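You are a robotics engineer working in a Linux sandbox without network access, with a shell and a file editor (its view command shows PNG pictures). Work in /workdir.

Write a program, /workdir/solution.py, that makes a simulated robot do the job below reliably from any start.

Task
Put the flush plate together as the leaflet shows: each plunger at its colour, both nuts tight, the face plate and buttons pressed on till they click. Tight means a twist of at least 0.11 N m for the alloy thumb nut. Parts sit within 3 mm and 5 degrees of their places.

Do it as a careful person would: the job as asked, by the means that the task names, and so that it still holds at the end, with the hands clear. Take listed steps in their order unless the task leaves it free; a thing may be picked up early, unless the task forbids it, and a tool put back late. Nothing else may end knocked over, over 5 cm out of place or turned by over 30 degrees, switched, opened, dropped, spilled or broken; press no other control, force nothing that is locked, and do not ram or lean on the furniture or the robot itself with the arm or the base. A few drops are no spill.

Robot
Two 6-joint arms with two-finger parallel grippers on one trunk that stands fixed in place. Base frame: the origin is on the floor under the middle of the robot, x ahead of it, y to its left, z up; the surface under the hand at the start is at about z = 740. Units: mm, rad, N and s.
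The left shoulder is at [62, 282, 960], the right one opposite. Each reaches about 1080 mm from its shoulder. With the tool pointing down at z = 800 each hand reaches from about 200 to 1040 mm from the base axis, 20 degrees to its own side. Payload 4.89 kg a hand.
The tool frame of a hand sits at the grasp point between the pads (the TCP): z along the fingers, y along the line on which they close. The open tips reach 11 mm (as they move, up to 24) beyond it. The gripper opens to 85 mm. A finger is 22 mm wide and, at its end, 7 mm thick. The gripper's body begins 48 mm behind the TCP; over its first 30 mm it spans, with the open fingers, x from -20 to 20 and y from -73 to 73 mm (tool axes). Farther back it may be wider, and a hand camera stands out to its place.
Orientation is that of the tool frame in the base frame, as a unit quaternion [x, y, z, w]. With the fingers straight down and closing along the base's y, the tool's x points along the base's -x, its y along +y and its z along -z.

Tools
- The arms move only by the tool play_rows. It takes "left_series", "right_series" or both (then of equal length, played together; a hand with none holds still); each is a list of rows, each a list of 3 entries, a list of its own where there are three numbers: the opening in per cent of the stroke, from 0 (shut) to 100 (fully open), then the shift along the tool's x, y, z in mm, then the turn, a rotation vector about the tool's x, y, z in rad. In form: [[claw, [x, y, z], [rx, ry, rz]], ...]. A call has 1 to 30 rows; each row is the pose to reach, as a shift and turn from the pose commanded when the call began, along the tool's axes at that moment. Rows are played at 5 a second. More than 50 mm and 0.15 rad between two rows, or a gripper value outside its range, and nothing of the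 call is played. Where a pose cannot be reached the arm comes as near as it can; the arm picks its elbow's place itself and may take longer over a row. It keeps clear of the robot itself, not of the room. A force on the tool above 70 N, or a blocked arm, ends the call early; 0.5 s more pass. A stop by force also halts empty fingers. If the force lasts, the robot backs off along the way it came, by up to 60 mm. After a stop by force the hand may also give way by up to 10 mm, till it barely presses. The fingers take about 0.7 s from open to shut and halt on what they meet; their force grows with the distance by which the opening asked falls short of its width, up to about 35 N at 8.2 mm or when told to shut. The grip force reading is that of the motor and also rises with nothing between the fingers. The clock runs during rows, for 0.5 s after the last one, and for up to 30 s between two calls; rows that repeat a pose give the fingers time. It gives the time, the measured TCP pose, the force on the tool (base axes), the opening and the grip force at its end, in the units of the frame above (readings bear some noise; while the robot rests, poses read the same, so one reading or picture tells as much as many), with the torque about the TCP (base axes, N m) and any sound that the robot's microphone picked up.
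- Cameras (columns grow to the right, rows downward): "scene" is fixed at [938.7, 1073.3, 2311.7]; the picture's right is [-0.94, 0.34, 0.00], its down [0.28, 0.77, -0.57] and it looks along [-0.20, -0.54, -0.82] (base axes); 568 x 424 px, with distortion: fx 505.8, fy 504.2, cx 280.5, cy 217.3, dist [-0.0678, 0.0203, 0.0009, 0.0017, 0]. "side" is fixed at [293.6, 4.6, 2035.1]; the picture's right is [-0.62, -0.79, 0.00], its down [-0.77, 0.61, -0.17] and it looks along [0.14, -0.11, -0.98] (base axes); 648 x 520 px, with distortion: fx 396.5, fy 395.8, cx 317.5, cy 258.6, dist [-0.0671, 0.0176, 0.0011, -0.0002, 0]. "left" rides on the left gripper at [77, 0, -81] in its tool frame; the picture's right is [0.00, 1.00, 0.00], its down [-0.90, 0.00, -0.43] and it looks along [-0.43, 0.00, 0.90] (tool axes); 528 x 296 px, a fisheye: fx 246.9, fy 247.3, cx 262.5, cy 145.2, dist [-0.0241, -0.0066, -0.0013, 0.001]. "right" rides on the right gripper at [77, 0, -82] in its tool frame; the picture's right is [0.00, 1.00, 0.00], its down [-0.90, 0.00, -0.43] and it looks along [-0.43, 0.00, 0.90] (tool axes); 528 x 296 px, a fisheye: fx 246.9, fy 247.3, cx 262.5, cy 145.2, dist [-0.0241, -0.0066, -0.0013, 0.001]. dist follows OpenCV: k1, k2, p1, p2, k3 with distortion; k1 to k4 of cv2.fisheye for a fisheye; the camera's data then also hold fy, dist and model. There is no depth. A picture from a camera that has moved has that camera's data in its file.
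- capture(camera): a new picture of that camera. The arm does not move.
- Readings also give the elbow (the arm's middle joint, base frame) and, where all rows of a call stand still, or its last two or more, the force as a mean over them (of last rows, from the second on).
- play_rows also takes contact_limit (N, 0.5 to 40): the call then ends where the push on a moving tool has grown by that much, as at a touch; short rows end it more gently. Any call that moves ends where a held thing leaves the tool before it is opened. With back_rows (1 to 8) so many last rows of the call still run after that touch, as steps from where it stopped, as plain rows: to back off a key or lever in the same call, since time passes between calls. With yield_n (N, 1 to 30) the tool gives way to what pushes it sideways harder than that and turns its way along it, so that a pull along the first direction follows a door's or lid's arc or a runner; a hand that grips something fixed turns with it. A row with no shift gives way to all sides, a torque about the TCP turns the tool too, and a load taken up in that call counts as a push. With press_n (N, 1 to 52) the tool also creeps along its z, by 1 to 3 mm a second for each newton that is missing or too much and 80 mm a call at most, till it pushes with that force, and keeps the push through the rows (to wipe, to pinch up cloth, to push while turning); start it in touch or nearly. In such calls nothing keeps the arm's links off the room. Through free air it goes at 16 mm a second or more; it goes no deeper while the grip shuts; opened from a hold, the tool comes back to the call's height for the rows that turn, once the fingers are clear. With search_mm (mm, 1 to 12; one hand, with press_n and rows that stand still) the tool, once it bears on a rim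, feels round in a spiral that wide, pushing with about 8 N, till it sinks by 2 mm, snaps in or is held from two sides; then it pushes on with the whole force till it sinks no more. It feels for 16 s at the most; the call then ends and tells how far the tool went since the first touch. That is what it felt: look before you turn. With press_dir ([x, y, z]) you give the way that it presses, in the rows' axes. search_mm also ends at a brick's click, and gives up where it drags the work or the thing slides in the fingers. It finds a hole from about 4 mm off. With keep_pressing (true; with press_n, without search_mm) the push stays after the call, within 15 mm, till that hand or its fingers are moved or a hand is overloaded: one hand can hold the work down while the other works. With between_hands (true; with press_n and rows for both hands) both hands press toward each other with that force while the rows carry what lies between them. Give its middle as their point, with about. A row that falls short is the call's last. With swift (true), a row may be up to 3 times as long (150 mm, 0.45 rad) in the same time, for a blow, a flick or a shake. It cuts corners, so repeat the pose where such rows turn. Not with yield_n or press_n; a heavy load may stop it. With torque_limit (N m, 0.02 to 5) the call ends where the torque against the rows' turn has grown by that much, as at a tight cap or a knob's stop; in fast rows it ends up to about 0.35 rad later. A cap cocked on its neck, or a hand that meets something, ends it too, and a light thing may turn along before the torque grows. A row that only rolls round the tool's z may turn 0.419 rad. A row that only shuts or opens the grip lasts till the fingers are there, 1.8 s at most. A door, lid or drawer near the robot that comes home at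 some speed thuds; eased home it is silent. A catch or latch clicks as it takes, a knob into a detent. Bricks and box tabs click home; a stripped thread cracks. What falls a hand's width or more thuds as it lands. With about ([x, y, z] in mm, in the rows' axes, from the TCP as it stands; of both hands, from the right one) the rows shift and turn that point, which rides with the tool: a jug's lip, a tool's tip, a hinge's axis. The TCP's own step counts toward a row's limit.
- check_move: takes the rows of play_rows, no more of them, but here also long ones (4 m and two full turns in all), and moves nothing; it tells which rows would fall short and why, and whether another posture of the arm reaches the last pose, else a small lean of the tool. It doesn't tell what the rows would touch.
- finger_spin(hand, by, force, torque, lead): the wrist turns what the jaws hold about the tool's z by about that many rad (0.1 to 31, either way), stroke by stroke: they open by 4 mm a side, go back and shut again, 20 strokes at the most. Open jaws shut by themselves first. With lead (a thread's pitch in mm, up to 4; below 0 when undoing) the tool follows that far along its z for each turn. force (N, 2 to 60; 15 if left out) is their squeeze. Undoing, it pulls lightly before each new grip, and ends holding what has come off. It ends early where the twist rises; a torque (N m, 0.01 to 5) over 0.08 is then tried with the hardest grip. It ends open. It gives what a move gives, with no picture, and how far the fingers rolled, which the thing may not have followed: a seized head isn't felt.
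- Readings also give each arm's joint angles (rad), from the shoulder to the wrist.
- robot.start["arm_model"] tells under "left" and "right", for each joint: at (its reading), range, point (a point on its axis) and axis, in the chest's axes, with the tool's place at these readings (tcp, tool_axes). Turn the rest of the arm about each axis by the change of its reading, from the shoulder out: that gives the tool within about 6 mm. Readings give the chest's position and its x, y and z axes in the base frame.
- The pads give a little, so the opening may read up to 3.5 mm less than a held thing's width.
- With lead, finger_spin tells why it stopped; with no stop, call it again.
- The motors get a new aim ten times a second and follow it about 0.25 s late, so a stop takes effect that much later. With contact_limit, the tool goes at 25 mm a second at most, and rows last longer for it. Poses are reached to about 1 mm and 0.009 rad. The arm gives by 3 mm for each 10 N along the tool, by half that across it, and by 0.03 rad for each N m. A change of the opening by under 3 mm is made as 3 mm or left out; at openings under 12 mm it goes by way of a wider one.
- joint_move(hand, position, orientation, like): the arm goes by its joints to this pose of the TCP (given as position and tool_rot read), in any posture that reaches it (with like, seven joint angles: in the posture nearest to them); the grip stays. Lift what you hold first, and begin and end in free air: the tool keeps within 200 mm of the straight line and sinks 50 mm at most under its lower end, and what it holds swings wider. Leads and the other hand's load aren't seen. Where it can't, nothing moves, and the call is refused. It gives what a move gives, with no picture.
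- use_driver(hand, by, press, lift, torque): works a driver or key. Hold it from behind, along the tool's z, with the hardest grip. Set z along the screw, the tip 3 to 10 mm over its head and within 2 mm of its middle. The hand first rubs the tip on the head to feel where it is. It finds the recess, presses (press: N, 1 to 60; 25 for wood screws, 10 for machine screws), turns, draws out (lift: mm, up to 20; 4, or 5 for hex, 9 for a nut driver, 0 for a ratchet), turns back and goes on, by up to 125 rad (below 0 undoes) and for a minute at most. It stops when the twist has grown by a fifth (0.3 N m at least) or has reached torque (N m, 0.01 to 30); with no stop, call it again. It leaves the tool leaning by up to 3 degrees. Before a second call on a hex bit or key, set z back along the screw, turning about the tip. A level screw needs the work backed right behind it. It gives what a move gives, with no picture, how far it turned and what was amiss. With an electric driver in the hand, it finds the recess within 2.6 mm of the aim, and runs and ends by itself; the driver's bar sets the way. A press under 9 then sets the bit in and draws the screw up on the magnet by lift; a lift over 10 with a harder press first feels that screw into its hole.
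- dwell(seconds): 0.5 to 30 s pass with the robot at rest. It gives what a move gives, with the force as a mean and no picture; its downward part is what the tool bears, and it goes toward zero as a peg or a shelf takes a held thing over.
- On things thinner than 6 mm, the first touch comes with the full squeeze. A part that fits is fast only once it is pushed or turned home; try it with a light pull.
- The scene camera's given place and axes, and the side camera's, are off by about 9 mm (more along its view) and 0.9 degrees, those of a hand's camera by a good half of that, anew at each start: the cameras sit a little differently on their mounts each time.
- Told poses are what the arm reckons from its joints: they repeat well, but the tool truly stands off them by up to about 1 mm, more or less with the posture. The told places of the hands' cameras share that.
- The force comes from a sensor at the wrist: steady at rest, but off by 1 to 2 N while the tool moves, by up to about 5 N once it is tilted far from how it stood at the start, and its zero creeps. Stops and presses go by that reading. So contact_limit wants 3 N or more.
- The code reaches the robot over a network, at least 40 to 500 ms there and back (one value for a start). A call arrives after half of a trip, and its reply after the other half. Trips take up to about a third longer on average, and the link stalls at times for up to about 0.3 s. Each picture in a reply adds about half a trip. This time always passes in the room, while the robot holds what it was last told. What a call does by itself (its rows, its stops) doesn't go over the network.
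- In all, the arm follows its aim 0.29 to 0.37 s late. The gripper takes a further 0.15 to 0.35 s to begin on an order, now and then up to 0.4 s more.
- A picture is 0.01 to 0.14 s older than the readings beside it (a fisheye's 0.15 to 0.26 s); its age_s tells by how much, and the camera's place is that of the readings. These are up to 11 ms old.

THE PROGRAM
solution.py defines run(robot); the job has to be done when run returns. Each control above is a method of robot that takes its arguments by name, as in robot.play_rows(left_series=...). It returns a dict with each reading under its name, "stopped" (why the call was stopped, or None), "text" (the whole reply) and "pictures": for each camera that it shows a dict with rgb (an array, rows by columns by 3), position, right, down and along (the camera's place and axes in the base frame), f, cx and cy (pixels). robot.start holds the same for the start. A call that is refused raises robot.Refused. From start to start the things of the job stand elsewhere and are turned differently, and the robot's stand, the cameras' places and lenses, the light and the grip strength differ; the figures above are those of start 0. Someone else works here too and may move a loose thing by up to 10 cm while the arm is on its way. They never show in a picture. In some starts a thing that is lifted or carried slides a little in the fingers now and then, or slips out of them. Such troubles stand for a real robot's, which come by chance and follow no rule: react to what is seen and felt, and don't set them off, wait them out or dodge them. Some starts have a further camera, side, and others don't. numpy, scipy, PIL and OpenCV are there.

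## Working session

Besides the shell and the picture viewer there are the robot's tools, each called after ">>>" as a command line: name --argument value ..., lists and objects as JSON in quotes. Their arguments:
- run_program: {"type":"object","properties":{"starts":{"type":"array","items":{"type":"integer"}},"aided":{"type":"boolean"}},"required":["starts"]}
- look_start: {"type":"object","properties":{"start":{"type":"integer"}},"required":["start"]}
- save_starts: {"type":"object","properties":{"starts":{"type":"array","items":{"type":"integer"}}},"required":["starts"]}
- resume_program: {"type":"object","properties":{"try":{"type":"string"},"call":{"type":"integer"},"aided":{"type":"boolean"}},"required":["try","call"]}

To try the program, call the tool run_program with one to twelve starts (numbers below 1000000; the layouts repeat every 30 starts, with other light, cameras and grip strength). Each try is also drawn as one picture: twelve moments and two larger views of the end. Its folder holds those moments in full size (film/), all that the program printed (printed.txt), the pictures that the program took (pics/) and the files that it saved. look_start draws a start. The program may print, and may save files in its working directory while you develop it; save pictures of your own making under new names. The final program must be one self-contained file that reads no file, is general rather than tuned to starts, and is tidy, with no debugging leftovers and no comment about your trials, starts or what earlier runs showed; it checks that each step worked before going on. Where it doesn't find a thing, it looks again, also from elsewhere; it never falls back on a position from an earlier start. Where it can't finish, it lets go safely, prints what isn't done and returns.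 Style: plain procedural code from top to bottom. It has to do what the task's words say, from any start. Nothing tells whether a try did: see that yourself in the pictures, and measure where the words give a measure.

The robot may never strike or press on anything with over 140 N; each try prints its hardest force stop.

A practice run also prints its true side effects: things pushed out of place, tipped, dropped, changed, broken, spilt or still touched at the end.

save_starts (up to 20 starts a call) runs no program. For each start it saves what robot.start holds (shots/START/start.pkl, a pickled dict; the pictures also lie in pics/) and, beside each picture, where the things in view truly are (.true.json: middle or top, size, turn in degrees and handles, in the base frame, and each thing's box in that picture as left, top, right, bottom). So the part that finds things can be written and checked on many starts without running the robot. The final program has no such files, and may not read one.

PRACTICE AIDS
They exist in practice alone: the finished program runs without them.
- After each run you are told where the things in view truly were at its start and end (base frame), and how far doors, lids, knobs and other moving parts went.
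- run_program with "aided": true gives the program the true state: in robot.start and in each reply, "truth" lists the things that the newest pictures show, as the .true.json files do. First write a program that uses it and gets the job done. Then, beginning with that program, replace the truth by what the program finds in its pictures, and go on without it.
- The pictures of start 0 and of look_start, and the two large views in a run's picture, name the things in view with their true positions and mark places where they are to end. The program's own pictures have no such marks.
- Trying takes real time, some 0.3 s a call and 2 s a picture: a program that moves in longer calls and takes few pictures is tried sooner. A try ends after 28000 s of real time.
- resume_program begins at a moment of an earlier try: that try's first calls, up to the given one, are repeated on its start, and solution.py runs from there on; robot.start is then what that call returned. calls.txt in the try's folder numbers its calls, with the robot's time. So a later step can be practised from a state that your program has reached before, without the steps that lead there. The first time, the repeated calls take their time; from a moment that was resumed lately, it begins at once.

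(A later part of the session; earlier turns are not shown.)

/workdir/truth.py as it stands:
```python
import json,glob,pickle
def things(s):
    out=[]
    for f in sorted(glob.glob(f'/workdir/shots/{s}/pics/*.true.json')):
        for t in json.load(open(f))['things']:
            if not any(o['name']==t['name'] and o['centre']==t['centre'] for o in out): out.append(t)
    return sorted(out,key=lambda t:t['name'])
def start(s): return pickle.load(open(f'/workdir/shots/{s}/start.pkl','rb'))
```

>>> resume_program --try "006_start28" --call 71 --aided true

```text
start 28: the program ran to its end; ended at 273 s after 13 calls; force stops 0; side effects: none; picture: runs/008_start28/film.png
truly, at the start (base frame, mm): mounting frame middle [756.0, -59.0, 767.0], turned 163.0 degrees; retaining bar middle [867.0, 271.0, 753.0], turned -65.0 degrees; return spring middle [502.0, 371.0, 753.0], turned -102.0 degrees; blue plunger middle [725.0, 382.0, 772.0], turned -155.0 degrees; return spring middle [625.0, 290.0, 762.0], turned 43.0 degrees; green plunger middle [725.0, 233.0, 772.0], turned 4.0 degrees; face plate middle [793.0, -347.0, 755.0], turned -84.0 degrees; alloy thumb nut middle [658.0, 360.0, 754.0], turned -17.0 degrees; large flush button middle [556.0, -193.0, 750.0], turned 135.0 degrees; alloy thumb nut middle [616.0, 186.0, 754.0], turned -45.0 degrees; small flush button middle [640.0, -471.0, 759.0], turned 5.0 degrees; flush plate fittings board middle [744.0, -352.0, 744.0], turned -84.0 degrees; flush plate parts board middle [765.0, 300.0, 755.0], turned -91.0 degrees
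truly, at the end (base frame, mm): mounting frame middle [756.0, -58.0, 767.0], turned 163.0 degrees; retaining bar middle [756.0, -58.0, 779.0], turned -18.0 degrees; return spring middle [800.0, -72.0, 757.0], turned -120.0 degrees; blue plunger middle [799.0, -71.0, 773.0], turned -172.0 degrees; return spring middle [714.0, -45.0, 757.0], turned 26.0 degrees; green plunger middle [713.0, -45.0, 773.0], turned -13.0 degrees; face plate middle [793.0, -347.0, 755.0], turned -84.0 degrees; alloy thumb nut middle [668.0, -31.0, 788.0], turned -45.0 degrees; large flush button middle [556.0, -193.0, 750.0], turned 135.0 degrees; alloy thumb nut middle [616.0, 186.0, 754.0], turned -45.0 degrees; small flush button middle [640.0, -471.0, 759.0], turned 5.0 degrees; flush plate fittings board middle [744.0, -352.0, 744.0], turned -84.0 degrees; flush plate parts board middle [765.0, 300.0, 755.0], turned -91.0 degrees; flush plate leaflet middle [1043.0, -10.0, 873.0], turned -90.0 degrees
at t 107.4 [669.0, -31.1, 869.0] F [-0.2, -0.2, 0.5] T [0.03, -0.01, 0.01] w 20.0 g 40.3 []
over t 109.4 [668.9, -32.0, 828.2] F [-0.3, 0.1, -0.2] T [0.01, -0.04, 0.01] w 20.0 g 40.9 []
    nut0_over [('alloy thumb nut', [668.0, -32.0, 807.0], -34.0, 0), ('alloy thumb nut', [616.0, 186.0, 754.0], -45.0, 0)]
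down t 112.3 [669.2, -32.3, 813.8] F [-0.2, -0.5, 0.9] T [0.07, -0.03, 0.02] w 20.0 g 40.8 ["stopped in row 10 (left hand): the force on the tool changed by as much as was asked; the commanded pose now lies on the row's line, as far along as the tool got"]
    nut0_on [('alloy thumb nut', [668.0, -32.0, 793.0], -34.0, 0), ('alloy thumb nut', [616.0, 186.0, 754.0], -45.0, 0)]
spin t 140.6 [669.6, -31.6, 813.4] F [-0.3, 0.5, 0.4] T [-0.07, -0.05, 0.0] w 29.6 g 0.0 ['fingers rolled: 6.301', 'strokes: 4']
[0.151, 0.988, -0.001, 0.006] [0.461, 0.806, 0.0, 1.3, 2.121, 1.573, 0.157]
    nut0_spin0 [('mounting frame', [757.0, -59.0, 767.0], 163.0, 0), ('alloy thumb nut', [669.0, -32.0, 792.0], -34.0, 0), ('alloy thumb nut', [616.0, 186.0, 754.0], -45.0, 0)]
spin t 204.5 [667.5, -30.3, 811.6] F [-0.4, 0.0, 0.2] T [0.01, -0.05, 0.01] w 29.6 g 0.1 ['fingers rolled: 18.5', 'strokes: 7']
[1.0, 0.017, -0.003, 0.008] [0.454, 0.806, 0.0, 1.304, 2.11, 1.553, -2.655]
    nut0_spin1 [('mounting frame', [756.0, -58.0, 767.0], 163.0, 0), ('alloy thumb nut', [669.0, -31.0, 790.0], -14.0, 0), ('alloy thumb nut', [616.0, 186.0, 754.0], -45.0, 0)]
spin t 271.5 [668.5, -30.2, 810.7] F [-0.6, -0.4, 0.1] T [0.06, -0.07, 0.01] w 30.0 g 0.1 ['fingers rolled: 12.968', 'strokes: 7', 'stopped: the twist at the wrist rose to the torque asked for']
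[0.382, 0.924, -0.014, 0.005] [0.45, 0.803, 0.0, 1.312, 2.126, 1.545, -0.333]
    nut0_spin2 [('mounting frame', [756.0, -58.0, 767.0], 163.0, 0), ('alloy thumb nut', [668.0, -31.0, 788.0], -45.0, 0), ('alloy thumb nut', [616.0, 186.0, 754.0], -45.0, 0)]
up t 272.9 [668.1, -32.1, 869.5] F [-0.2, 0.0, -0.8] T [0.01, -0.02, 0.0] w 30.0 g 0.0 []
    nut0_done [('mounting frame', [756.0, -58.0, 767.0], 163.0, 0), ('alloy thumb nut', [668.0, -31.0, 788.0], -45.0, 0), ('alloy thumb nut', [616.0, 186.0, 754.0], -45.0, 0)]
```

```bash
cd /workdir; cut -c1-420 runs/008*/printed.txt | head -8
```

```text
at t 107.4 [669.0, -31.1, 869.0] F [-0.2, -0.2, 0.5] T [0.03, -0.01, 0.01] w 20.0 g 40.3 []
over t 109.4 [668.9, -32.0, 828.2] F [-0.3, 0.1, -0.2] T [0.01, -0.04, 0.01] w 20.0 g 40.9 []
    nut0_over [('alloy thumb nut', [668.0, -32.0, 807.0], -34.0, 0), ('alloy thumb nut', [616.0, 186.0, 754.0], -45.0, 0)]
down t 112.3 [669.2, -32.3, 813.8] F [-0.2, -0.5, 0.9] T [0.07, -0.03, 0.02] w 20.0 g 40.8 ["stopped in row 10 (left hand): the force on the tool changed by as much as was asked; the commanded pose now lies on the row's line, as far along as the tool got"]
    nut0_on [('alloy thumb nut', [668.0, -32.0, 793.0], -34.0, 0), ('alloy thumb nut', [616.0, 186.0, 754.0], -45.0, 0)]
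spin t 140.6 [669.6, -31.6, 813.4] F [-0.3, 0.5, 0.4] T [-0.07, -0.05, 0.0] w 29.6 g 0.0 ['fingers rolled: 6.301', 'strokes: 4']
[0.151, 0.988, -0.001, 0.006] [0.461, 0.806, 0.0, 1.3, 2.121, 1.573, 0.157]
    nut0_spin0 [('mounting frame', [757.0, -59.0, 767.0], 163.0, 0), ('alloy thumb nut', [669.0, -32.0, 792.0], -34.0, 0), ('alloy thumb nut', [616.0, 186.0, 754.0], -45.0, 0)]
```

```bash
cd /workdir; python3 -c "
from truth import *
import numpy as np
BL=np.array([60,420.]);BR=np.array([60,-420.])
for s in range(30):
    th=things(s); f=[t for t in th if 'frame' in t['name']][0]
    c=np.array(f['centre'][:2]); a=np.radians(f['yaw']); u=np.array([np.cos(a),np.sin(a)])
    def need(c): return max(np.linalg.norm(c+k*92*u-BL) for k in(-1,1)),max(np.linalg.norm(c+k*45*u-BR) for k in(-1,1))
    best=None
    for d in range(0,200,2):
        for b in range(0,360,5):
            if max(need(c+d*np.array([np.cos(np.radians(b)),np.sin(np.radians(b))])))<=908: best=(d,b);break
        if best:break
    far=[(t['name'],int(np.linalg.norm(np.array(t['centre'][:2])-(BR if 'button' in t['name'] or 'face' in t['name'] else BL)))) for t in th if 'flush plate' not in t['name'] and 'frame' not in t['name']]
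    print(s,c,f['yaw'],np.round(need(c)),best,[x for x in far if x[1]>860])
"
```

```text
0 [755.  99.] -149.0 [821. 912.] (6, 175) []
1 [846. -50.] 79.0 [951. 896.] (44, 135) []
2 [710.   0.] -172.0 [846. 815.] (0, 0) []
3 [656. -39.] 15.0 [811. 750.] (0, 0) []
4 [712.  -1.] 76.0 [811. 808.] (0, 0) []
5 [687.  50.] -2.0 [810. 819.] (0, 0) []
6 [702. -53.] 173.0 [879. 776.] (0, 0) []
7 [700. 110.] 136.0 [799. 837.] (0, 0) []
8 [608. 142.] -14.0 [704. 809.] (0, 0) []
9 [675.   0.] -77.0 [815. 762.] (0, 0) []
10 [756.  43.] 113.0 [865. 845.] (0, 0) []
11 [867.  95.] -80.0 [922. 975.] (68, 210) [('face plate', 879), ('retaining bar', 870)]
12 [613. 116.] 156.0 [723. 788.] (0, 0) []
13 [606. 143.] -54.0 [695. 793.] (0, 0) []
14 [613.  25.] 95.0 [743. 736.] (0, 0) []
15 [658.  48.] -55.0 [790. 763.] (0, 0) []
16 [790. -34.] 169.0 [946. 861.] (40, 135) []
17 [ 662. -134.] -168.0 [875. 710.] (0, 0) []
18 [678. 129.] 67.0 [693. 868.] (0, 0) []
19 [696.   0.] -95.0 [810. 791.] (0, 0) []
20 [706. 109.] -12.0 [807. 864.] (0, 0) []
21 [703.  91.] 95.0 [775. 847.] (0, 0) []
22 [618. -21.] 148.0 [803. 704.] (0, 0) []
23 [746.  30.] 83.0 [829. 850.] (0, 0) []
24 [786.  43.] 51.0 [841. 904.] (0, 0) [('retaining bar', 904)]
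25 [740. -49.] 172.0 [909. 811.] (2, 100) []
26 [708. 127.] 79.0 [738. 884.] (0, 0) []
27 [701. -68.] -140.0 [831. 775.] (0, 0) []
28 [756. -59.] 163.0 [933. 817.] (26, 135) []
29 [813. 137.] -166.0 [882. 978.] (72, 205) [('retaining bar', 922)]
```

```bash
mkdir -p /workdir/src; cd /workdir; cat > src/a_base.py <<'E'
import cv2
import numpy as np
from scipy import ndimage
from scipy.spatial.transform import Rotation

UP = np.array([0.0, 0.0, 1.0])
DOWN = np.diag([-1.0, 1.0, -1.0])
SIDE = {"left": 1, "right": -1}
STROKE = 85.0
state = {}


# ---------------------------------------------------------------- geometry

def turn(vector):
    return Rotation.from_rotvec(vector).as_matrix()


def turn_vector(matrix):
    return Rotation.from_matrix(matrix).as_rotvec()


def yawed(angle):
    return turn([0, 0, angle])


def length(vector):
    return float(np.linalg.norm(vector))


def unit(vector):
    return np.asarray(vector, float) / (length(vector) + 1e-12)


def wrapped(angle):
    return (angle + np.pi) % (2 * np.pi) - np.pi


def angle_between(a, b):
    return float(np.arctan2(length(np.cross(a, b)), np.dot(a, b)))


def swing(a, b):
    """The least turn that brings direction a to direction b."""
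    axis = np.cross(a, b)
    return turn(unit(axis if length(axis) > 1e-9 else [1, 0, 0]) * angle_between(a, b))


def compose(a, b):
    """A pose is a pair: position and rotation matrix."""
    return a[0] + a[1] @ b[0], a[1] @ b[1]


def inverse(a):
    return -a[1].T @ a[0], a[1].T


def placed(pose, points):
    return np.asarray(points, float) @ pose[1].T + pose[0]


def raised(pose, height):
    return pose[0] + height * UP, pose[1]


def at_height(pose, z):
    return raised(pose, z - pose[0][2])


# ---------------------------------------------------------------- arms

def note(reply):
    state["reading"] = reply
    return reply


def measured(hand):
    reading = state["reading"]
    return (np.array(reading[hand + "_position"], float),
            Rotation.from_quat(reading[hand + "_tool_rot"]).as_matrix())


def width(hand):
    return state["reading"][hand + "_width"]


def tip_depth(opening):
    """How far the finger tips reach beyond the TCP at this opening."""
    return float(np.interp(opening, [0, 17, 34, 46, 59, 72, 85], [23.8, 24.2, 23.0, 21.3, 18.9, 15.4, 10.7]))


def posture(hand, pose):
    """The arm's bearing, its stretch, the roll of its last joint and its wrist centres."""
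    position, rotation = pose
    shoulder = state["shoulder"][hand]
    wrist = position - 242 * rotation[:, 2]
    out = wrist - shoulder
    bearing = np.arctan2(out[1], out[0]) + SIDE[hand] * np.arcsin(133.3 / max(134.0, length(out[:2])))
    across = np.array([-np.sin(bearing), np.cos(bearing), 0])
    link = unit(np.cross(rotation[:, 2], across))
    middle = wrist - 100 * link
    inner = middle + SIDE[hand] * 133.3 * across
    roll = np.arctan2(np.cross(link, rotation[:, 0]) @ rotation[:, 2], -link @ rotation[:, 0])
    return {"bearing": bearing, "stretch": length(inner - shoulder), "roll": roll,
            "wrists": np.array([wrist, middle, inner]), "sideways": abs(rotation[:, 2] @ across)}


def reachable(hand, pose, spare=6.0):
    arm = posture(hand, pose)
    return 190 < arm["stretch"] < 816 - spare and abs(arm["roll"]) < 2.9 and arm["sideways"] < 0.9


def upright_tool(hand, position, roll=0.0):
    """The fingers straight down, rolled by so much from the middle of the last joint's range."""
    position = np.array(position, float)
    return position, yawed(posture(hand, (position, DOWN))["bearing"] + roll) @ DOWN


def lean_and_yaw(hand, pose):
    """A tool's lean and its yaw, the latter counted the way that the last joint can turn."""
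    lean = swing(-UP, pose[1][:, 2])
    level = lean.T @ pose[1] @ DOWN
    arm = posture(hand, pose)
    near = arm["bearing"] + arm["roll"]
    return turn_vector(lean), near + wrapped(np.arctan2(level[1, 0], level[0, 0]) - near)


def poses_between(hand, a, b, step):
    lean_a, yaw_a = lean_and_yaw(hand, a)
    lean_b, yaw_b = lean_and_yaw(hand, b)
    shift, lean, yaw = length(b[0] - a[0]), length(lean_b - lean_a), abs(yaw_b - yaw_a)
    only_roll = shift < 1e-6 and lean < 1e-6
    count = max(1, int(np.ceil(yaw / 0.41 if only_roll else max(shift / step, (lean + yaw) / 0.145))))
    return [(a[0] + s * (b[0] - a[0]),
             turn(lean_a + s * (lean_b - lean_a)) @ yawed(yaw_a + s * (yaw_b - yaw_a)) @ DOWN)
            for s in np.arange(1, count + 1) / count]


def row(hand, pose):
    shift, rotation = compose(inverse(state["aim"][hand]), pose)
    return [100 * state["opening"][hand] / STROKE, shift.tolist(), turn_vector(rotation).tolist()]


def play(hand, poses, **options):
    """Plays poses as rows, in as many calls as they need, and keeps track of the commanded pose."""
    while True:
        rows = []
        for pose in poses[:30]:
            if rows and length(row(hand, pose)[2]) > 2.7:
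                break
            rows.append(row(hand, pose))
        reply = note(state["robot"].play_rows(**{hand + "_series": rows}, **options))
        astray = "out of reach" in reply["text"] or "press_n" in options or "yield_n" in options
        if reply["stopped"] or astray:
            state["aim"][hand] = measured(hand)
            return reply
        state["aim"][hand] = poses[len(rows) - 1]
        poses = poses[len(rows):]
        if not poses:
            return reply


def move(hand, *goals, step=48.0, rest=0, **options):
    poses, last = [], state["aim"][hand]
    for goal in goals:
        poses += poses_between(hand, last, goal, step)
        last = goal
    return play(hand, poses + [last] * rest, **options)


def grip(hand, opening):
    state["opening"][hand] = float(np.clip(opening, 0, STROKE))
    return play(hand, [state["aim"][hand]])


def travel(hand, goal, height, rest=0):
    """Goes up to the given height, across and down to the goal, rolling the hand on the way."""
    here = state["aim"][hand]
    top = at_height(here, max(here[0][2], height))
    over = at_height(goal, max(goal[0][2], height))
    goals = [top] if top[0][2] > here[0][2] + 0.5 else []
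    top = top if goals else here
    lean, yaw = lean_and_yaw(hand, top)
    missing = lean_and_yaw(hand, over)[1] - yaw
    extra = np.sign(missing) * max(0.0, abs(missing) - 0.145 * length(over[0] - top[0]) / 48)
    if abs(extra) > 0.3:
        goals.append((top[0], turn(lean) @ yawed(yaw + extra) @ DOWN))
    if over[0][2] > goal[0][2] + 0.5:
        goals.append(over)
    return move(hand, *goals, goal, rest=rest)


def within_reach(hand, pose):
    """The pose, drawn toward the shoulder as far as needed."""
    toward = unit((state["shoulder"][hand] - pose[0]) * [1, 1, 0])
    for shift in range(0, 400, 5):
        if posture(hand, (pose[0] + shift * toward, pose[1]))["stretch"] < 805:
            break
    return pose[0] + shift * toward, pose[1]


def park(hand):
    position = state["shoulder"][hand] + [400, SIDE[hand] * 90, 30]
    travel(hand, upright_tool(hand, position), state["table"] + 150)


def begin(robot):
    start = robot.start
    state.clear()
    state.update(robot=robot, reading=start, table=740.0, aim={}, opening={}, shoulder={}, mount={})
    for hand in SIDE:
        base = np.array(start["arm_model"][hand]["point"][0])
        state["shoulder"][hand] = np.array(start["chest position"]) + base @ np.array(start["chest axes"])
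        state["aim"][hand] = measured(hand)
        state["opening"][hand] = STROKE
        picture = start["pictures"][hand]
        told = camera_axes(picture)
        state["mount"][hand] = (told.T @ (picture["position"] - measured(hand)[0]), np.eye(3))


# ---------------------------------------------------------------- cameras

def camera_axes(picture):
    return turn(turn_vector(np.array([picture["right"], picture["down"], picture["along"]]).T))


def look(hand):
    picture = state["robot"].capture(camera=hand)["pictures"][hand]
    return {"hand": hand, "image": picture["rgb"].astype(np.float32), "told": camera_axes(picture),
            "tool": measured(hand), "opening": width(hand), "dist": np.array(picture["dist"]),
            "focal": np.array([picture["f"], picture["fy"]]), "middle": np.array([picture["cx"], picture["cy"]])}


def aiming(hand, target, distance, roll=0.0, lean=0.0):
    """A tool pose with the target in the middle of the picture; a lean over 0 looks more from the side."""
    rotation = upright_tool(hand, target, roll)[1] @ turn([0, -lean, 0])
    eye = np.array(target, float) - distance * rotation @ [-0.43, 0, 0.90]
    return within_reach(hand, (eye - rotation @ [77, 0, -81], rotation))
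E
cat > collect.py <<'E'

import pickle
def station(hand,x,y,h):
    R=DOWN@turn([0,0.26,0])
    return within_reach(hand,(np.array([x,y,740+h])-R@[77,0,-81],R))
def run(robot):
    begin(robot); D={'start':{k:v for k,v in robot.start.items() if k!='pictures'},'mount':dict(state['mount'])}
    truth=robot.start['truth']
    def snap(hand,key):
        v=look(hand); v['image']=v['image'].astype(np.uint8); D.setdefault(key,[]).append(v)
        arm=posture(hand,measured(hand)); r=state['reading']
        if len(D[key])==1: print(key,round(arm['roll'],3),round(arm['bearing'],3),round(arm['stretch']),r[hand+'_joint angles'],r['clock'],np.round(measured(hand)[0]-state['aim'][hand][0],1))
    fr=np.array([t for t in truth if 'frame' in t['name']][0]['centre']); fr[2]=750
    park('right')
    for hand in ['left','right']:
        s=SIDE[hand]
        for x,y in ([(480,480),(760,480),(760,180),(480,180)] if s>0 else [(480,-400),(760,-400),(760,-150),(480,-150)]):
            travel(hand,station(hand,x,y,390),1000,rest=1); snap(hand,'high_'+hand)
        if s>0:
            for x,y in [(430,230),(430,480),(600,480),(600,230)]:
                travel(hand,station(hand,x,y,290),900,rest=1); snap(hand,'low_'+hand)
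        for d,roll,lean in [(190,-1.9,0),(260,-1.0,-0.3),(190,0,0.35),(170,0,-0.3),(190,1.0,0.35),(190,1.9,0)]:
            travel(hand,aiming(hand,fr,d,roll,lean),830,rest=1); snap(hand,'cal_'+hand)
        sign=-1
        for i,t in enumerate(truth):
            if not any(k in t['name'] for k in (['spring','nut','plunger','bar'] if s>0 else ['button','face plate'])): continue
            c=np.array(t['centre'])
            big='bar' in t['name'] or 'face' in t['name']
            for roll in ([-1.9,0,1.9] if not big else [-1.2,1.2])[::-sign]:
                p=upright_tool(hand,[c[0],c[1],870 if big else 822],roll)
                travel(hand,within_reach(hand,p),840 if roll==1.9*sign else 820,rest=1); snap(hand,f"{t['name']} {i}")
            sign=-sign
        park(hand)
    D['truth']=truth
    pickle.dump(D,open('data.pkl','wb'))
E
cat src/a_base.py collect.py > solution.py
```

```text
(no output)
```

>>> run_program --starts '[63,76,69,61]' --aided true

```text
start 63: the program ran to its end; ended at 133 s after 108 calls; force stops 0; side effects: none; picture: runs/009_start63/film.png
truly, at the start (base frame, mm): mounting frame middle [656.0, -39.0, 767.0], turned 14.0 degrees; retaining bar middle [806.0, 285.0, 753.0], turned 6.0 degrees; return spring middle [535.0, 244.0, 753.0], turned 21.0 degrees; blue plunger middle [729.0, 451.0, 763.0], turned -48.0 degrees; return spring middle [609.0, 308.0, 762.0], turned -113.0 degrees; green plunger middle [657.0, 238.0, 772.0], turned -98.0 degrees; face plate middle [728.0, -364.0, 755.0], turned -97.0 degrees; alloy thumb nut middle [596.0, 448.0, 749.0], turned 178.0 degrees; large flush button middle [558.0, -224.0, 759.0], turned 73.0 degrees; alloy thumb nut middle [570.0, 161.0, 750.0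], turned -32.0 degrees; small flush button middle [510.0, -453.0, 758.0], turned 133.0 degrees; flush plate fittings board middle [678.0, -358.0, 744.0], turned -97.0 degrees; flush plate parts board middle [718.0, 303.0, 755.0], turned -90.0 degrees
truly, at the end (base frame, mm): mounting frame middle [656.0, -39.0, 767.0], turned 14.0 degrees; retaining bar middle [806.0, 285.0, 753.0], turned 6.0 degrees; return spring middle [535.0, 244.0, 753.0], turned 21.0 degrees; blue plunger middle [729.0, 451.0, 763.0], turned -48.0 degrees; return spring middle [609.0, 308.0, 762.0], turned -113.0 degrees; green plunger middle [657.0, 238.0, 772.0], turned -98.0 degrees; face plate middle [728.0, -364.0, 755.0], turned -97.0 degrees; alloy thumb nut middle [498.0, 452.0, 745.0], turned 146.0 degrees; large flush button middle [558.0, -224.0, 759.0], turned 73.0 degrees; alloy thumb nut middle [570.0, 161.0, 750.0], turned -32.0 degrees; small flush button middle [510.0, -453.0, 758.0], turned 133.0 degrees; flush plate fittings board middle [678.0, -358.0, 744.0], turned -97.0 degrees; flush plate parts board middle [718.0, 303.0, 755.0], turned -90.0 degrees
high_left -0.348 0.362 538 [-0.363, 0.103, 0.0, 1.709, 1.567, 1.663, -0.351] 4.3 [-0.9  0.3 -0. ]
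low_left 0.114 -0.116 469 [0.113, 0.152, 0.0, 1.922, 1.815, 1.543, 0.112] 12.8 [-0.2 -0.1 -0. ]
cal_left -1.908 -0.472 653 [0.469, 0.766, 0.0, 1.293, 2.061, 1.567, -1.908] 22.5 [ 0.1 -0.2 -0.1]
retaining bar 1 -1.201 -0.001 662 [0.0, 0.744, 0.0, 1.253, 2.0, 1.569, -1.203] 38.3 [-0.5  0.3 -0.1]
return spring 2 1.904 -0.09 403 [0.089, 0.323, 0.0, 2.114, 2.435, 1.573, 1.902] 43.2 [-0.2 -0.1  0.3]
blue plunger 3 -1.898 0.247 565 [-0.248, 0.62, 0.0, 1.618, 2.238, 1.571, -1.899] 50.2 [-0.9 -0.1 -0.1]
return spring 4 1.904 0.039 455 [-0.04, 0.419, 0.0, 1.962, 2.381, 1.569, 1.901] 56.9 [-1.2 -0.1  0.2]
green plunger 5 -1.895 -0.081 520 [0.08, 0.538, 0.0, 1.763, 2.297, 1.571, -1.899] 63.2 [-0.2  0.  -0.1]
alloy thumb nut 7 1.9 0.303 432 [-0.305, 0.377, 0.0, 2.03, 2.407, 1.571, 1.899] 70.1 [-0.8 -0.4 -0.2]
alloy thumb nut 9 -1.897 -0.236 468 [0.234, 0.442, 0.0, 1.925, 2.368, 1.571, -1.899] 77.4 [-0.3 -0.8  0.2]
high_right 0.211 -0.213 537 [-0.215, 0.098, 0.0, 1.71, 1.557, 1.625, -0.211] 87.1 [ 0.7  0.6 -0.3]
cal_right -1.906 0.386 609 [0.386, 0.675, 0.0, 1.461, 2.138, 1.573, 1.906] 96.8 [-0.3  0.6 -0.2]
face plate 6 -1.203 -0.117 577 [-0.119, 0.557, 0.0, 1.574, 2.133, 1.571, 1.201] 113.7 [ 0.3 -0.3  0.5]
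large flush button 8 1.898 0.125 433 [0.124, 0.377, 0.0, 2.03, 2.407, 1.573, -1.899] 118.8 [0.6 0.8 0. ]
small flush button 10 -1.903 -0.374 348 [-0.375, 0.218, 0.0, 2.267, 2.484, 1.569, 1.901] 125.6 [0.6 0.1 0.3]

start 76: the program ran to its end; ended at 150 s after 108 calls; force stops 0; side effects: none; picture: runs/009_start76/film.png
truly, at the start (base frame, mm): mounting frame middle [790.0, -34.0, 767.0], turned 169.0 degrees; retaining bar middle [905.0, 352.0, 753.0], turned 2.0 degrees; return spring middle [605.0, 244.0, 757.0], turned -109.0 degrees; blue plunger middle [766.0, 452.0, 763.0], turned 40.0 degrees; return spring middle [615.0, 154.0, 753.0], turned -173.0 degrees; green plunger middle [758.0, 287.0, 772.0], turned 157.0 degrees; face plate middle [877.0, -351.0, 755.0], turned 162.0 degrees; alloy thumb nut middle [605.0, 390.0, 750.0], turned 98.0 degrees; large flush button middle [668.0, -268.0, 759.0], turned -90.0 degrees; alloy thumb nut middle [663.0, 208.0, 754.0], turned -90.0 degrees; small flush button middle [656.0, -467.0, 756.0], turned 34.0 degrees; flush plate parts board middle [768.0, 303.0, 755.0], turned -90.0 degrees; flush plate fittings board middle [768.0, -323.0, 744.0], turned -90.0 degrees
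truly, at the end (base frame, mm): mounting frame middle [790.0, -34.0, 767.0], turned 169.0 degrees; retaining bar middle [905.0, 352.0, 753.0], turned 2.0 degrees; return spring middle [605.0, 244.0, 757.0], turned -109.0 degrees; blue plunger middle [766.0, 452.0, 763.0], turned 40.0 degrees; return spring middle [615.0, 154.0, 753.0], turned -173.0 degrees; green plunger middle [702.0, 363.0, 764.0], turned 175.0 degrees; face plate middle [877.0, -351.0, 755.0], turned 162.0 degrees; alloy thumb nut middle [605.0, 390.0, 750.0], turned 98.0 degrees; large flush button middle [668.0, -268.0, 759.0], turned -90.0 degrees; alloy thumb nut middle [663.0, 208.0, 754.0], turned -90.0 degrees; small flush button middle [656.0, -467.0, 756.0], turned 34.0 degrees; flush plate fittings board middle [768.0, -323.0, 744.0], turned -90.0 degrees; flush plate parts board middle [768.0, 303.0, 755.0], turned -90.0 degrees
high_left -0.352 0.363 537 [-0.363, 0.101, 0.0, 1.709, 1.571, 1.66, -0.353] 4.5 [-0.4 -0.2 -0. ]
low_left 0.11 -0.114 469 [0.113, 0.152, 0.0, 1.922, 1.812, 1.541, 0.11] 14.0 [-0.5 -0.1  0.3]
cal_left -1.908 -0.396 760 [0.394, 1.049, 0.0, 0.752, 1.799, 1.573, -1.908] 26.6 [-0.3 -0.   0.3]
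retaining bar 1 -1.203 0.078 753 [-0.079, 0.986, 0.0, 0.796, 1.777, 1.571, -1.204] 44.0 [-0.4  0.3  0.5]
return spring 2 1.896 -0.076 469 [0.075, 0.443, 0.0, 1.922, 2.363, 1.567, 1.895] 49.5 [-0.2  0.1  0.1]
blue plunger 3 -1.902 0.237 602 [-0.237, 0.689, 0.0, 1.487, 2.18, 1.567, -1.902] 57.3 [-0.5  0.2  0.4]
return spring 4 1.902 -0.228 512 [0.227, 0.52, 0.0, 1.791, 2.309, 1.569, 1.901] 65.4 [-0.6  0.   0.6]
green plunger 5 -1.902 0.001 607 [-0.002, 0.7, 0.0, 1.47, 2.168, 1.569, -1.902] 73.1 [-0.6  0.   0.3]
alloy thumb nut 7 1.9 0.191 443 [-0.192, 0.394, 0.0, 2.0, 2.391, 1.571, 1.897] 80.5 [-0.5 -0.2  0.4]
alloy thumb nut 9 -1.899 -0.128 535 [0.127, 0.564, 0.0, 1.716, 2.279, 1.571, -1.901] 88.0 [-0.5 -0.1 -0.1]
high_right 0.208 -0.213 537 [-0.215, 0.096, 0.0, 1.712, 1.553, 1.627, -0.209] 98.7 [-0.5  0.3 -0. ]
cal_right -1.909 0.331 729 [0.33, 0.951, 0.0, 0.942, 1.892, 1.571, 1.908] 110.0 [-0.4  0.6 -0.4]
face plate 6 -1.196 -0.081 724 [-0.082, 0.899, 0.0, 0.962, 1.864, 1.566, 1.194] 128.3 [-0.1 -0.5  0.2]
large flush button 8 1.897 0.032 523 [0.031, 0.541, 0.0, 1.754, 2.293, 1.573, -1.897] 133.6 [-0.2  0.3  0.6]
small flush button 10 -1.9 -0.303 494 [-0.305, 0.489, 0.0, 1.845, 2.332, 1.573, 1.897] 141.2 [-0.1 -0.2  0.1]

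start 69: the program ran to its end; ended at 147 s after 108 calls; force stops 0; side effects: none; picture: runs/009_start69/film.png
truly, at the start (base frame, mm): mounting frame middle [675.0, 0.0, 767.0], turned -77.0 degrees; retaining bar middle [831.0, 287.0, 753.0], turned 81.0 degrees; return spring middle [501.0, 390.0, 753.0], turned -93.0 degrees; blue plunger middle [672.0, 506.0, 754.0], turned -155.0 degrees; return spring middle [553.0, 252.0, 753.0], turned -85.0 degrees; green plunger middle [664.0, 250.0, 772.0], turned -77.0 degrees; face plate middle [756.0, -344.0, 755.0], turned -83.0 degrees; alloy thumb nut middle [586.0, 352.0, 754.0], turned 47.0 degrees; large flush button middle [593.0, -276.0, 759.0], turned 141.0 degrees; alloy thumb nut middle [514.0, 199.0, 745.0], turned -75.0 degrees; small flush button middle [557.0, -446.0, 756.0], turned -99.0 degrees; flush plate fittings board middle [707.0, -350.0, 744.0], turned -83.0 degrees; flush plate parts board middle [718.0, 303.0, 755.0], turned -90.0 degrees
truly, at the end (base frame, mm): mounting frame middle [675.0, 0.0, 767.0], turned -77.0 degrees; retaining bar middle [831.0, 287.0, 753.0], turned 81.0 degrees; return spring middle [501.0, 390.0, 753.0], turned -93.0 degrees; blue plunger middle [672.0, 506.0, 754.0], turned -155.0 degrees; return spring middle [553.0, 252.0, 753.0], turned -85.0 degrees; green plunger middle [664.0, 250.0, 772.0], turned -77.0 degrees; face plate middle [756.0, -344.0, 755.0], turned -83.0 degrees; alloy thumb nut middle [586.0, 352.0, 754.0], turned 47.0 degrees; large flush button middle [593.0, -276.0, 759.0], turned 141.0 degrees; alloy thumb nut middle [514.0, 199.0, 745.0], turned -75.0 degrees; small flush button middle [557.0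, -446.0, 756.0], turned -99.0 degrees; flush plate fittings board middle [707.0, -350.0, 744.0], turned -83.0 degrees; flush plate parts board middle [718.0, 303.0, 755.0], turned -90.0 degrees
high_left -0.352 0.363 538 [-0.365, 0.103, 0.0, 1.707, 1.567, 1.66, -0.353] 4.4 [-0.1  0.3  0.3]
low_left 0.112 -0.114 468 [0.112, 0.15, 0.0, 1.923, 1.817, 1.541, 0.11] 14.1 [0.  0.3 0.3]
cal_left -1.905 -0.413 645 [0.414, 0.749, 0.0, 1.325, 2.077, 1.571, -1.906] 24.8 [-0.2 -0.5  0.2]
retaining bar 1 -1.199 0.0 688 [0.0, 0.803, 0.0, 1.14, 1.944, 1.573, -1.201] 42.2 [0.6 0.2 0.8]
return spring 2 1.899 0.239 338 [-0.241, 0.201, 0.0, 2.293, 2.494, 1.569, 1.897] 48.0 [ 0.2 -0.1  0. ]
blue plunger 3 -1.899 0.357 516 [-0.358, 0.527, 0.0, 1.777, 2.302, 1.569, -1.901] 55.8 [1.2 0.2 0.3]
return spring 4 1.901 -0.069 417 [0.068, 0.349, 0.0, 2.073, 2.423, 1.567, 1.899] 63.7 [ 0.2 -0.4  0.4]
green plunger 5 -1.901 -0.061 524 [0.059, 0.543, 0.0, 1.752, 2.295, 1.571, -1.902] 70.9 [ 0.2 -0.4  0.2]
alloy thumb nut 7 1.897 0.125 427 [-0.126, 0.368, 0.0, 2.044, 2.41, 1.571, 1.894] 78.1 [0.6 0.1 0.2]
alloy thumb nut 9 -1.903 -0.184 401 [0.183, 0.321, 0.0, 2.117, 2.436, 1.567, -1.904] 85.6 [ 0.5 -0.1  0.3]
high_right 0.211 -0.214 536 [-0.215, 0.096, 0.0, 1.712, 1.555, 1.625, -0.211] 96.3 [-0.4  0.5 -0.2]
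cal_right -1.904 0.426 647 [0.424, 0.754, 0.0, 1.316, 2.07, 1.571, 1.906] 107.0 [-0.3  0.4 -0.4]
face plate 6 -1.197 -0.083 607 [-0.086, 0.62, 0.0, 1.471, 2.091, 1.567, 1.194] 125.8 [ 0.3  0.1 -0.1]
large flush button 8 1.898 0.021 449 [0.019, 0.407, 0.0, 1.981, 2.386, 1.573, -1.901] 131.1 [0.3 0.1 0.5]
small flush button 10 -1.893 -0.324 392 [-0.325, 0.305, 0.0, 2.143, 2.452, 1.571, 1.894] 138.6 [ 0.1 -0.2  0.2]

start 61: the program ran to its end; ended at 141 s after 108 calls; force stops 0; side effects: none; picture: runs/009_start61/film.png
truly, at the start (base frame, mm): mounting frame middle [846.0, -50.0, 767.0], turned 79.0 degrees; retaining bar middle [893.0, 377.0, 753.0], turned -178.0 degrees; return spring middle [640.0, 340.0, 753.0], turned 91.0 degrees; blue plunger middle [808.0, 280.0, 772.0], turned -18.0 degrees; return spring middle [640.0, 173.0, 753.0], turned -100.0 degrees; green plunger middle [798.0, 178.0, 772.0], turned -90.0 degrees; face plate middle [864.0, -374.0, 755.0], turned -91.0 degrees; alloy thumb nut middle [690.0, 400.0, 745.0], turned 100.0 degrees; large flush button middle [673.0, -253.0, 759.0], turned -13.0 degrees; alloy thumb nut middle [738.0, 176.0, 754.0], turned -54.0 degrees; small flush button middle [720.0, -390.0, 759.0], turned 92.0 degrees; flush plate parts board middle [818.0, 253.0, 755.0], turned -90.0 degrees; flush plate fittings board middle [814.0, -374.0, 744.0], turned -91.0 degrees
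truly, at the end (base frame, mm): mounting frame middle [846.0, -50.0, 767.0], turned 79.0 degrees; retaining bar middle [893.0, 377.0, 753.0], turned -178.0 degrees; return spring middle [640.0, 340.0, 753.0], turned 91.0 degrees; blue plunger middle [808.0, 280.0, 772.0], turned -18.0 degrees; return spring middle [640.0, 173.0, 753.0], turned -100.0 degrees; green plunger middle [798.0, 178.0, 772.0], turned -90.0 degrees; face plate middle [864.0, -374.0, 755.0], turned -91.0 degrees; alloy thumb nut middle [690.0, 400.0, 745.0], turned 100.0 degrees; large flush button middle [673.0, -253.0, 759.0], turned -13.0 degrees; alloy thumb nut middle [738.0, 176.0, 754.0], turned -54.0 degrees; small flush button middle [720.0, -390.0, 759.0], turned 92.0 degrees
high_left -0.352 0.363 537 [-0.363, 0.103, 0.0, 1.709, 1.571, 1.662, -0.353] 4.5 [-0.2  0.5 -0.5]
low_left 0.111 -0.114 468 [0.113, 0.148, 0.0, 1.925, 1.817, 1.543, 0.11] 13.5 [-0.2  0.5  0.4]
cal_left -1.906 -0.386 801 [0.386, 1.229, 0.0, 0.394, 1.62, 1.573, -1.908] 23.9 [-0.7  0.3  0.2]
retaining bar 1 -1.204 0.11 739 [-0.11, 0.941, 0.0, 0.881, 1.824, 1.567, -1.206] 40.3 [-0.3  0.1  0. ]
return spring 2 1.9 0.094 481 [-0.094, 0.466, 0.0, 1.883, 2.349, 1.573, 1.899] 45.4 [0.1 0.8 0.3]
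blue plunger 3 -1.903 -0.008 656 [0.009, 0.805, 0.0, 1.274, 2.082, 1.573, -1.902] 52.4 [0.3 0.3 0.5]
return spring 4 1.896 -0.188 526 [0.188, 0.546, 0.0, 1.744, 2.292, 1.571, 1.895] 59.7 [-0.2  0.7  0.4]
green plunger 5 -1.902 -0.143 673 [0.143, 0.841, 0.0, 1.206, 2.044, 1.571, -1.902] 66.7 [-0.1  0.6 -0.2]
alloy thumb nut 7 1.901 0.182 526 [-0.183, 0.546, 0.0, 1.744, 2.29, 1.571, 1.899] 74.1 [-0.3  0.2  0.5]
alloy thumb nut 9 -1.9 -0.158 617 [0.157, 0.721, 0.0, 1.429, 2.149, 1.569, -1.901] 81.3 [ 0.1  0.4 -0.3]
high_right 0.201 -0.21 538 [-0.213, 0.099, 0.0, 1.709, 1.552, 1.627, -0.204] 91.9 [0.3 1.  0.3]
cal_right -1.904 0.293 771 [0.291, 1.089, 0.0, 0.674, 1.759, 1.573, 1.904] 102.5 [-0.6  1.  -0.8]
face plate 6 -1.201 -0.109 710 [-0.11, 0.86, 0.0, 1.037, 1.899, 1.569, 1.201] 120.0 [-0.1  0.4  0. ]
large flush button 8 1.901 0.057 531 [0.056, 0.557, 0.0, 1.73, 2.288, 1.574, -1.901] 125.1 [-0.1  0.7 -0.4]
small flush button 10 -1.903 -0.156 556 [-0.157, 0.604, 0.0, 1.646, 2.251, 1.574, 1.902] 132.2 [-0.2  0.2 -0.1]
```

```bash
cd /workdir; ls runs; ls -la --time-style=full-iso runs/*/data.pkl; cat runs/*start63/printed.txt
```

```text
003_start0
004_start28
005_start28
006_start28
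007_start28
008_start28
009_start61
009_start63
009_start69
009_start76
-rw-r--r-- 1 agent agent 24413544 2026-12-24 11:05:41.785272103 +0000 runs/009_start61/data.pkl
-rw-r--r-- 1 agent agent 24413543 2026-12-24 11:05:37.669272288 +0000 runs/009_start63/data.pkl
-rw-r--r-- 1 agent agent 24413537 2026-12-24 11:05:53.389271582 +0000 runs/009_start69/data.pkl
-rw-r--r-- 1 agent agent 24413535 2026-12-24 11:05:55.097271505 +0000 runs/009_start76/data.pkl
high_left -0.348 0.362 538 [-0.363, 0.103, 0.0, 1.709, 1.567, 1.663, -0.351] 4.3 [-0.9  0.3 -0. ]
low_left 0.114 -0.116 469 [0.113, 0.152, 0.0, 1.922, 1.815, 1.543, 0.112] 12.8 [-0.2 -0.1 -0. ]
cal_left -1.908 -0.472 653 [0.469, 0.766, 0.0, 1.293, 2.061, 1.567, -1.908] 22.5 [ 0.1 -0.2 -0.1]
retaining bar 1 -1.201 -0.001 662 [0.0, 0.744, 0.0, 1.253, 2.0, 1.569, -1.203] 38.3 [-0.5  0.3 -0.1]
return spring 2 1.904 -0.09 403 [0.089, 0.323, 0.0, 2.114, 2.435, 1.573, 1.902] 43.2 [-0.2 -0.1  0.3]
blue plunger 3 -1.898 0.247 565 [-0.248, 0.62, 0.0, 1.618, 2.238, 1.571, -1.899] 50.2 [-0.9 -0.1 -0.1]
return spring 4 1.904 0.039 455 [-0.04, 0.419, 0.0, 1.962, 2.381, 1.569, 1.901] 56.9 [-1.2 -0.1  0.2]
green plunger 5 -1.895 -0.081 520 [0.08, 0.538, 0.0, 1.763, 2.297, 1.571, -1.899] 63.2 [-0.2  0.  -0.1]
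alloy thumb nut 7 1.9 0.303 432 [-0.305, 0.377, 0.0, 2.03, 2.407, 1.571, 1.899] 70.1 [-0.8 -0.4 -0.2]
alloy thumb nut 9 -1.897 -0.236 468 [0.234, 0.442, 0.0, 1.925, 2.368, 1.571, -1.899] 77.4 [-0.3 -0.8  0.2]
high_right 0.211 -0.213 537 [-0.215, 0.098, 0.0, 1.71, 1.557, 1.625, -0.211] 87.1 [ 0.7  0.6 -0.3]
cal_right -1.906 0.386 609 [0.386, 0.675, 0.0, 1.461, 2.138, 1.573, 1.906] 96.8 [-0.3  0.6 -0.2]
face plate 6 -1.203 -0.117 577 [-0.119, 0.557, 0.0, 1.574, 2.133, 1.571, 1.201] 113.7 [ 0.3 -0.3  0.5]
large flush button 8 1.898 0.125 433 [0.124, 0.377, 0.0, 2.03, 2.407, 1.573, -1.899] 118.8 [0.6 0.8 0. ]
small flush button 10 -1.903 -0.374 348 [-0.375, 0.218, 0.0, 2.267, 2.484, 1.569, 1.901] 125.6 [0.6 0.1 0.3]
```

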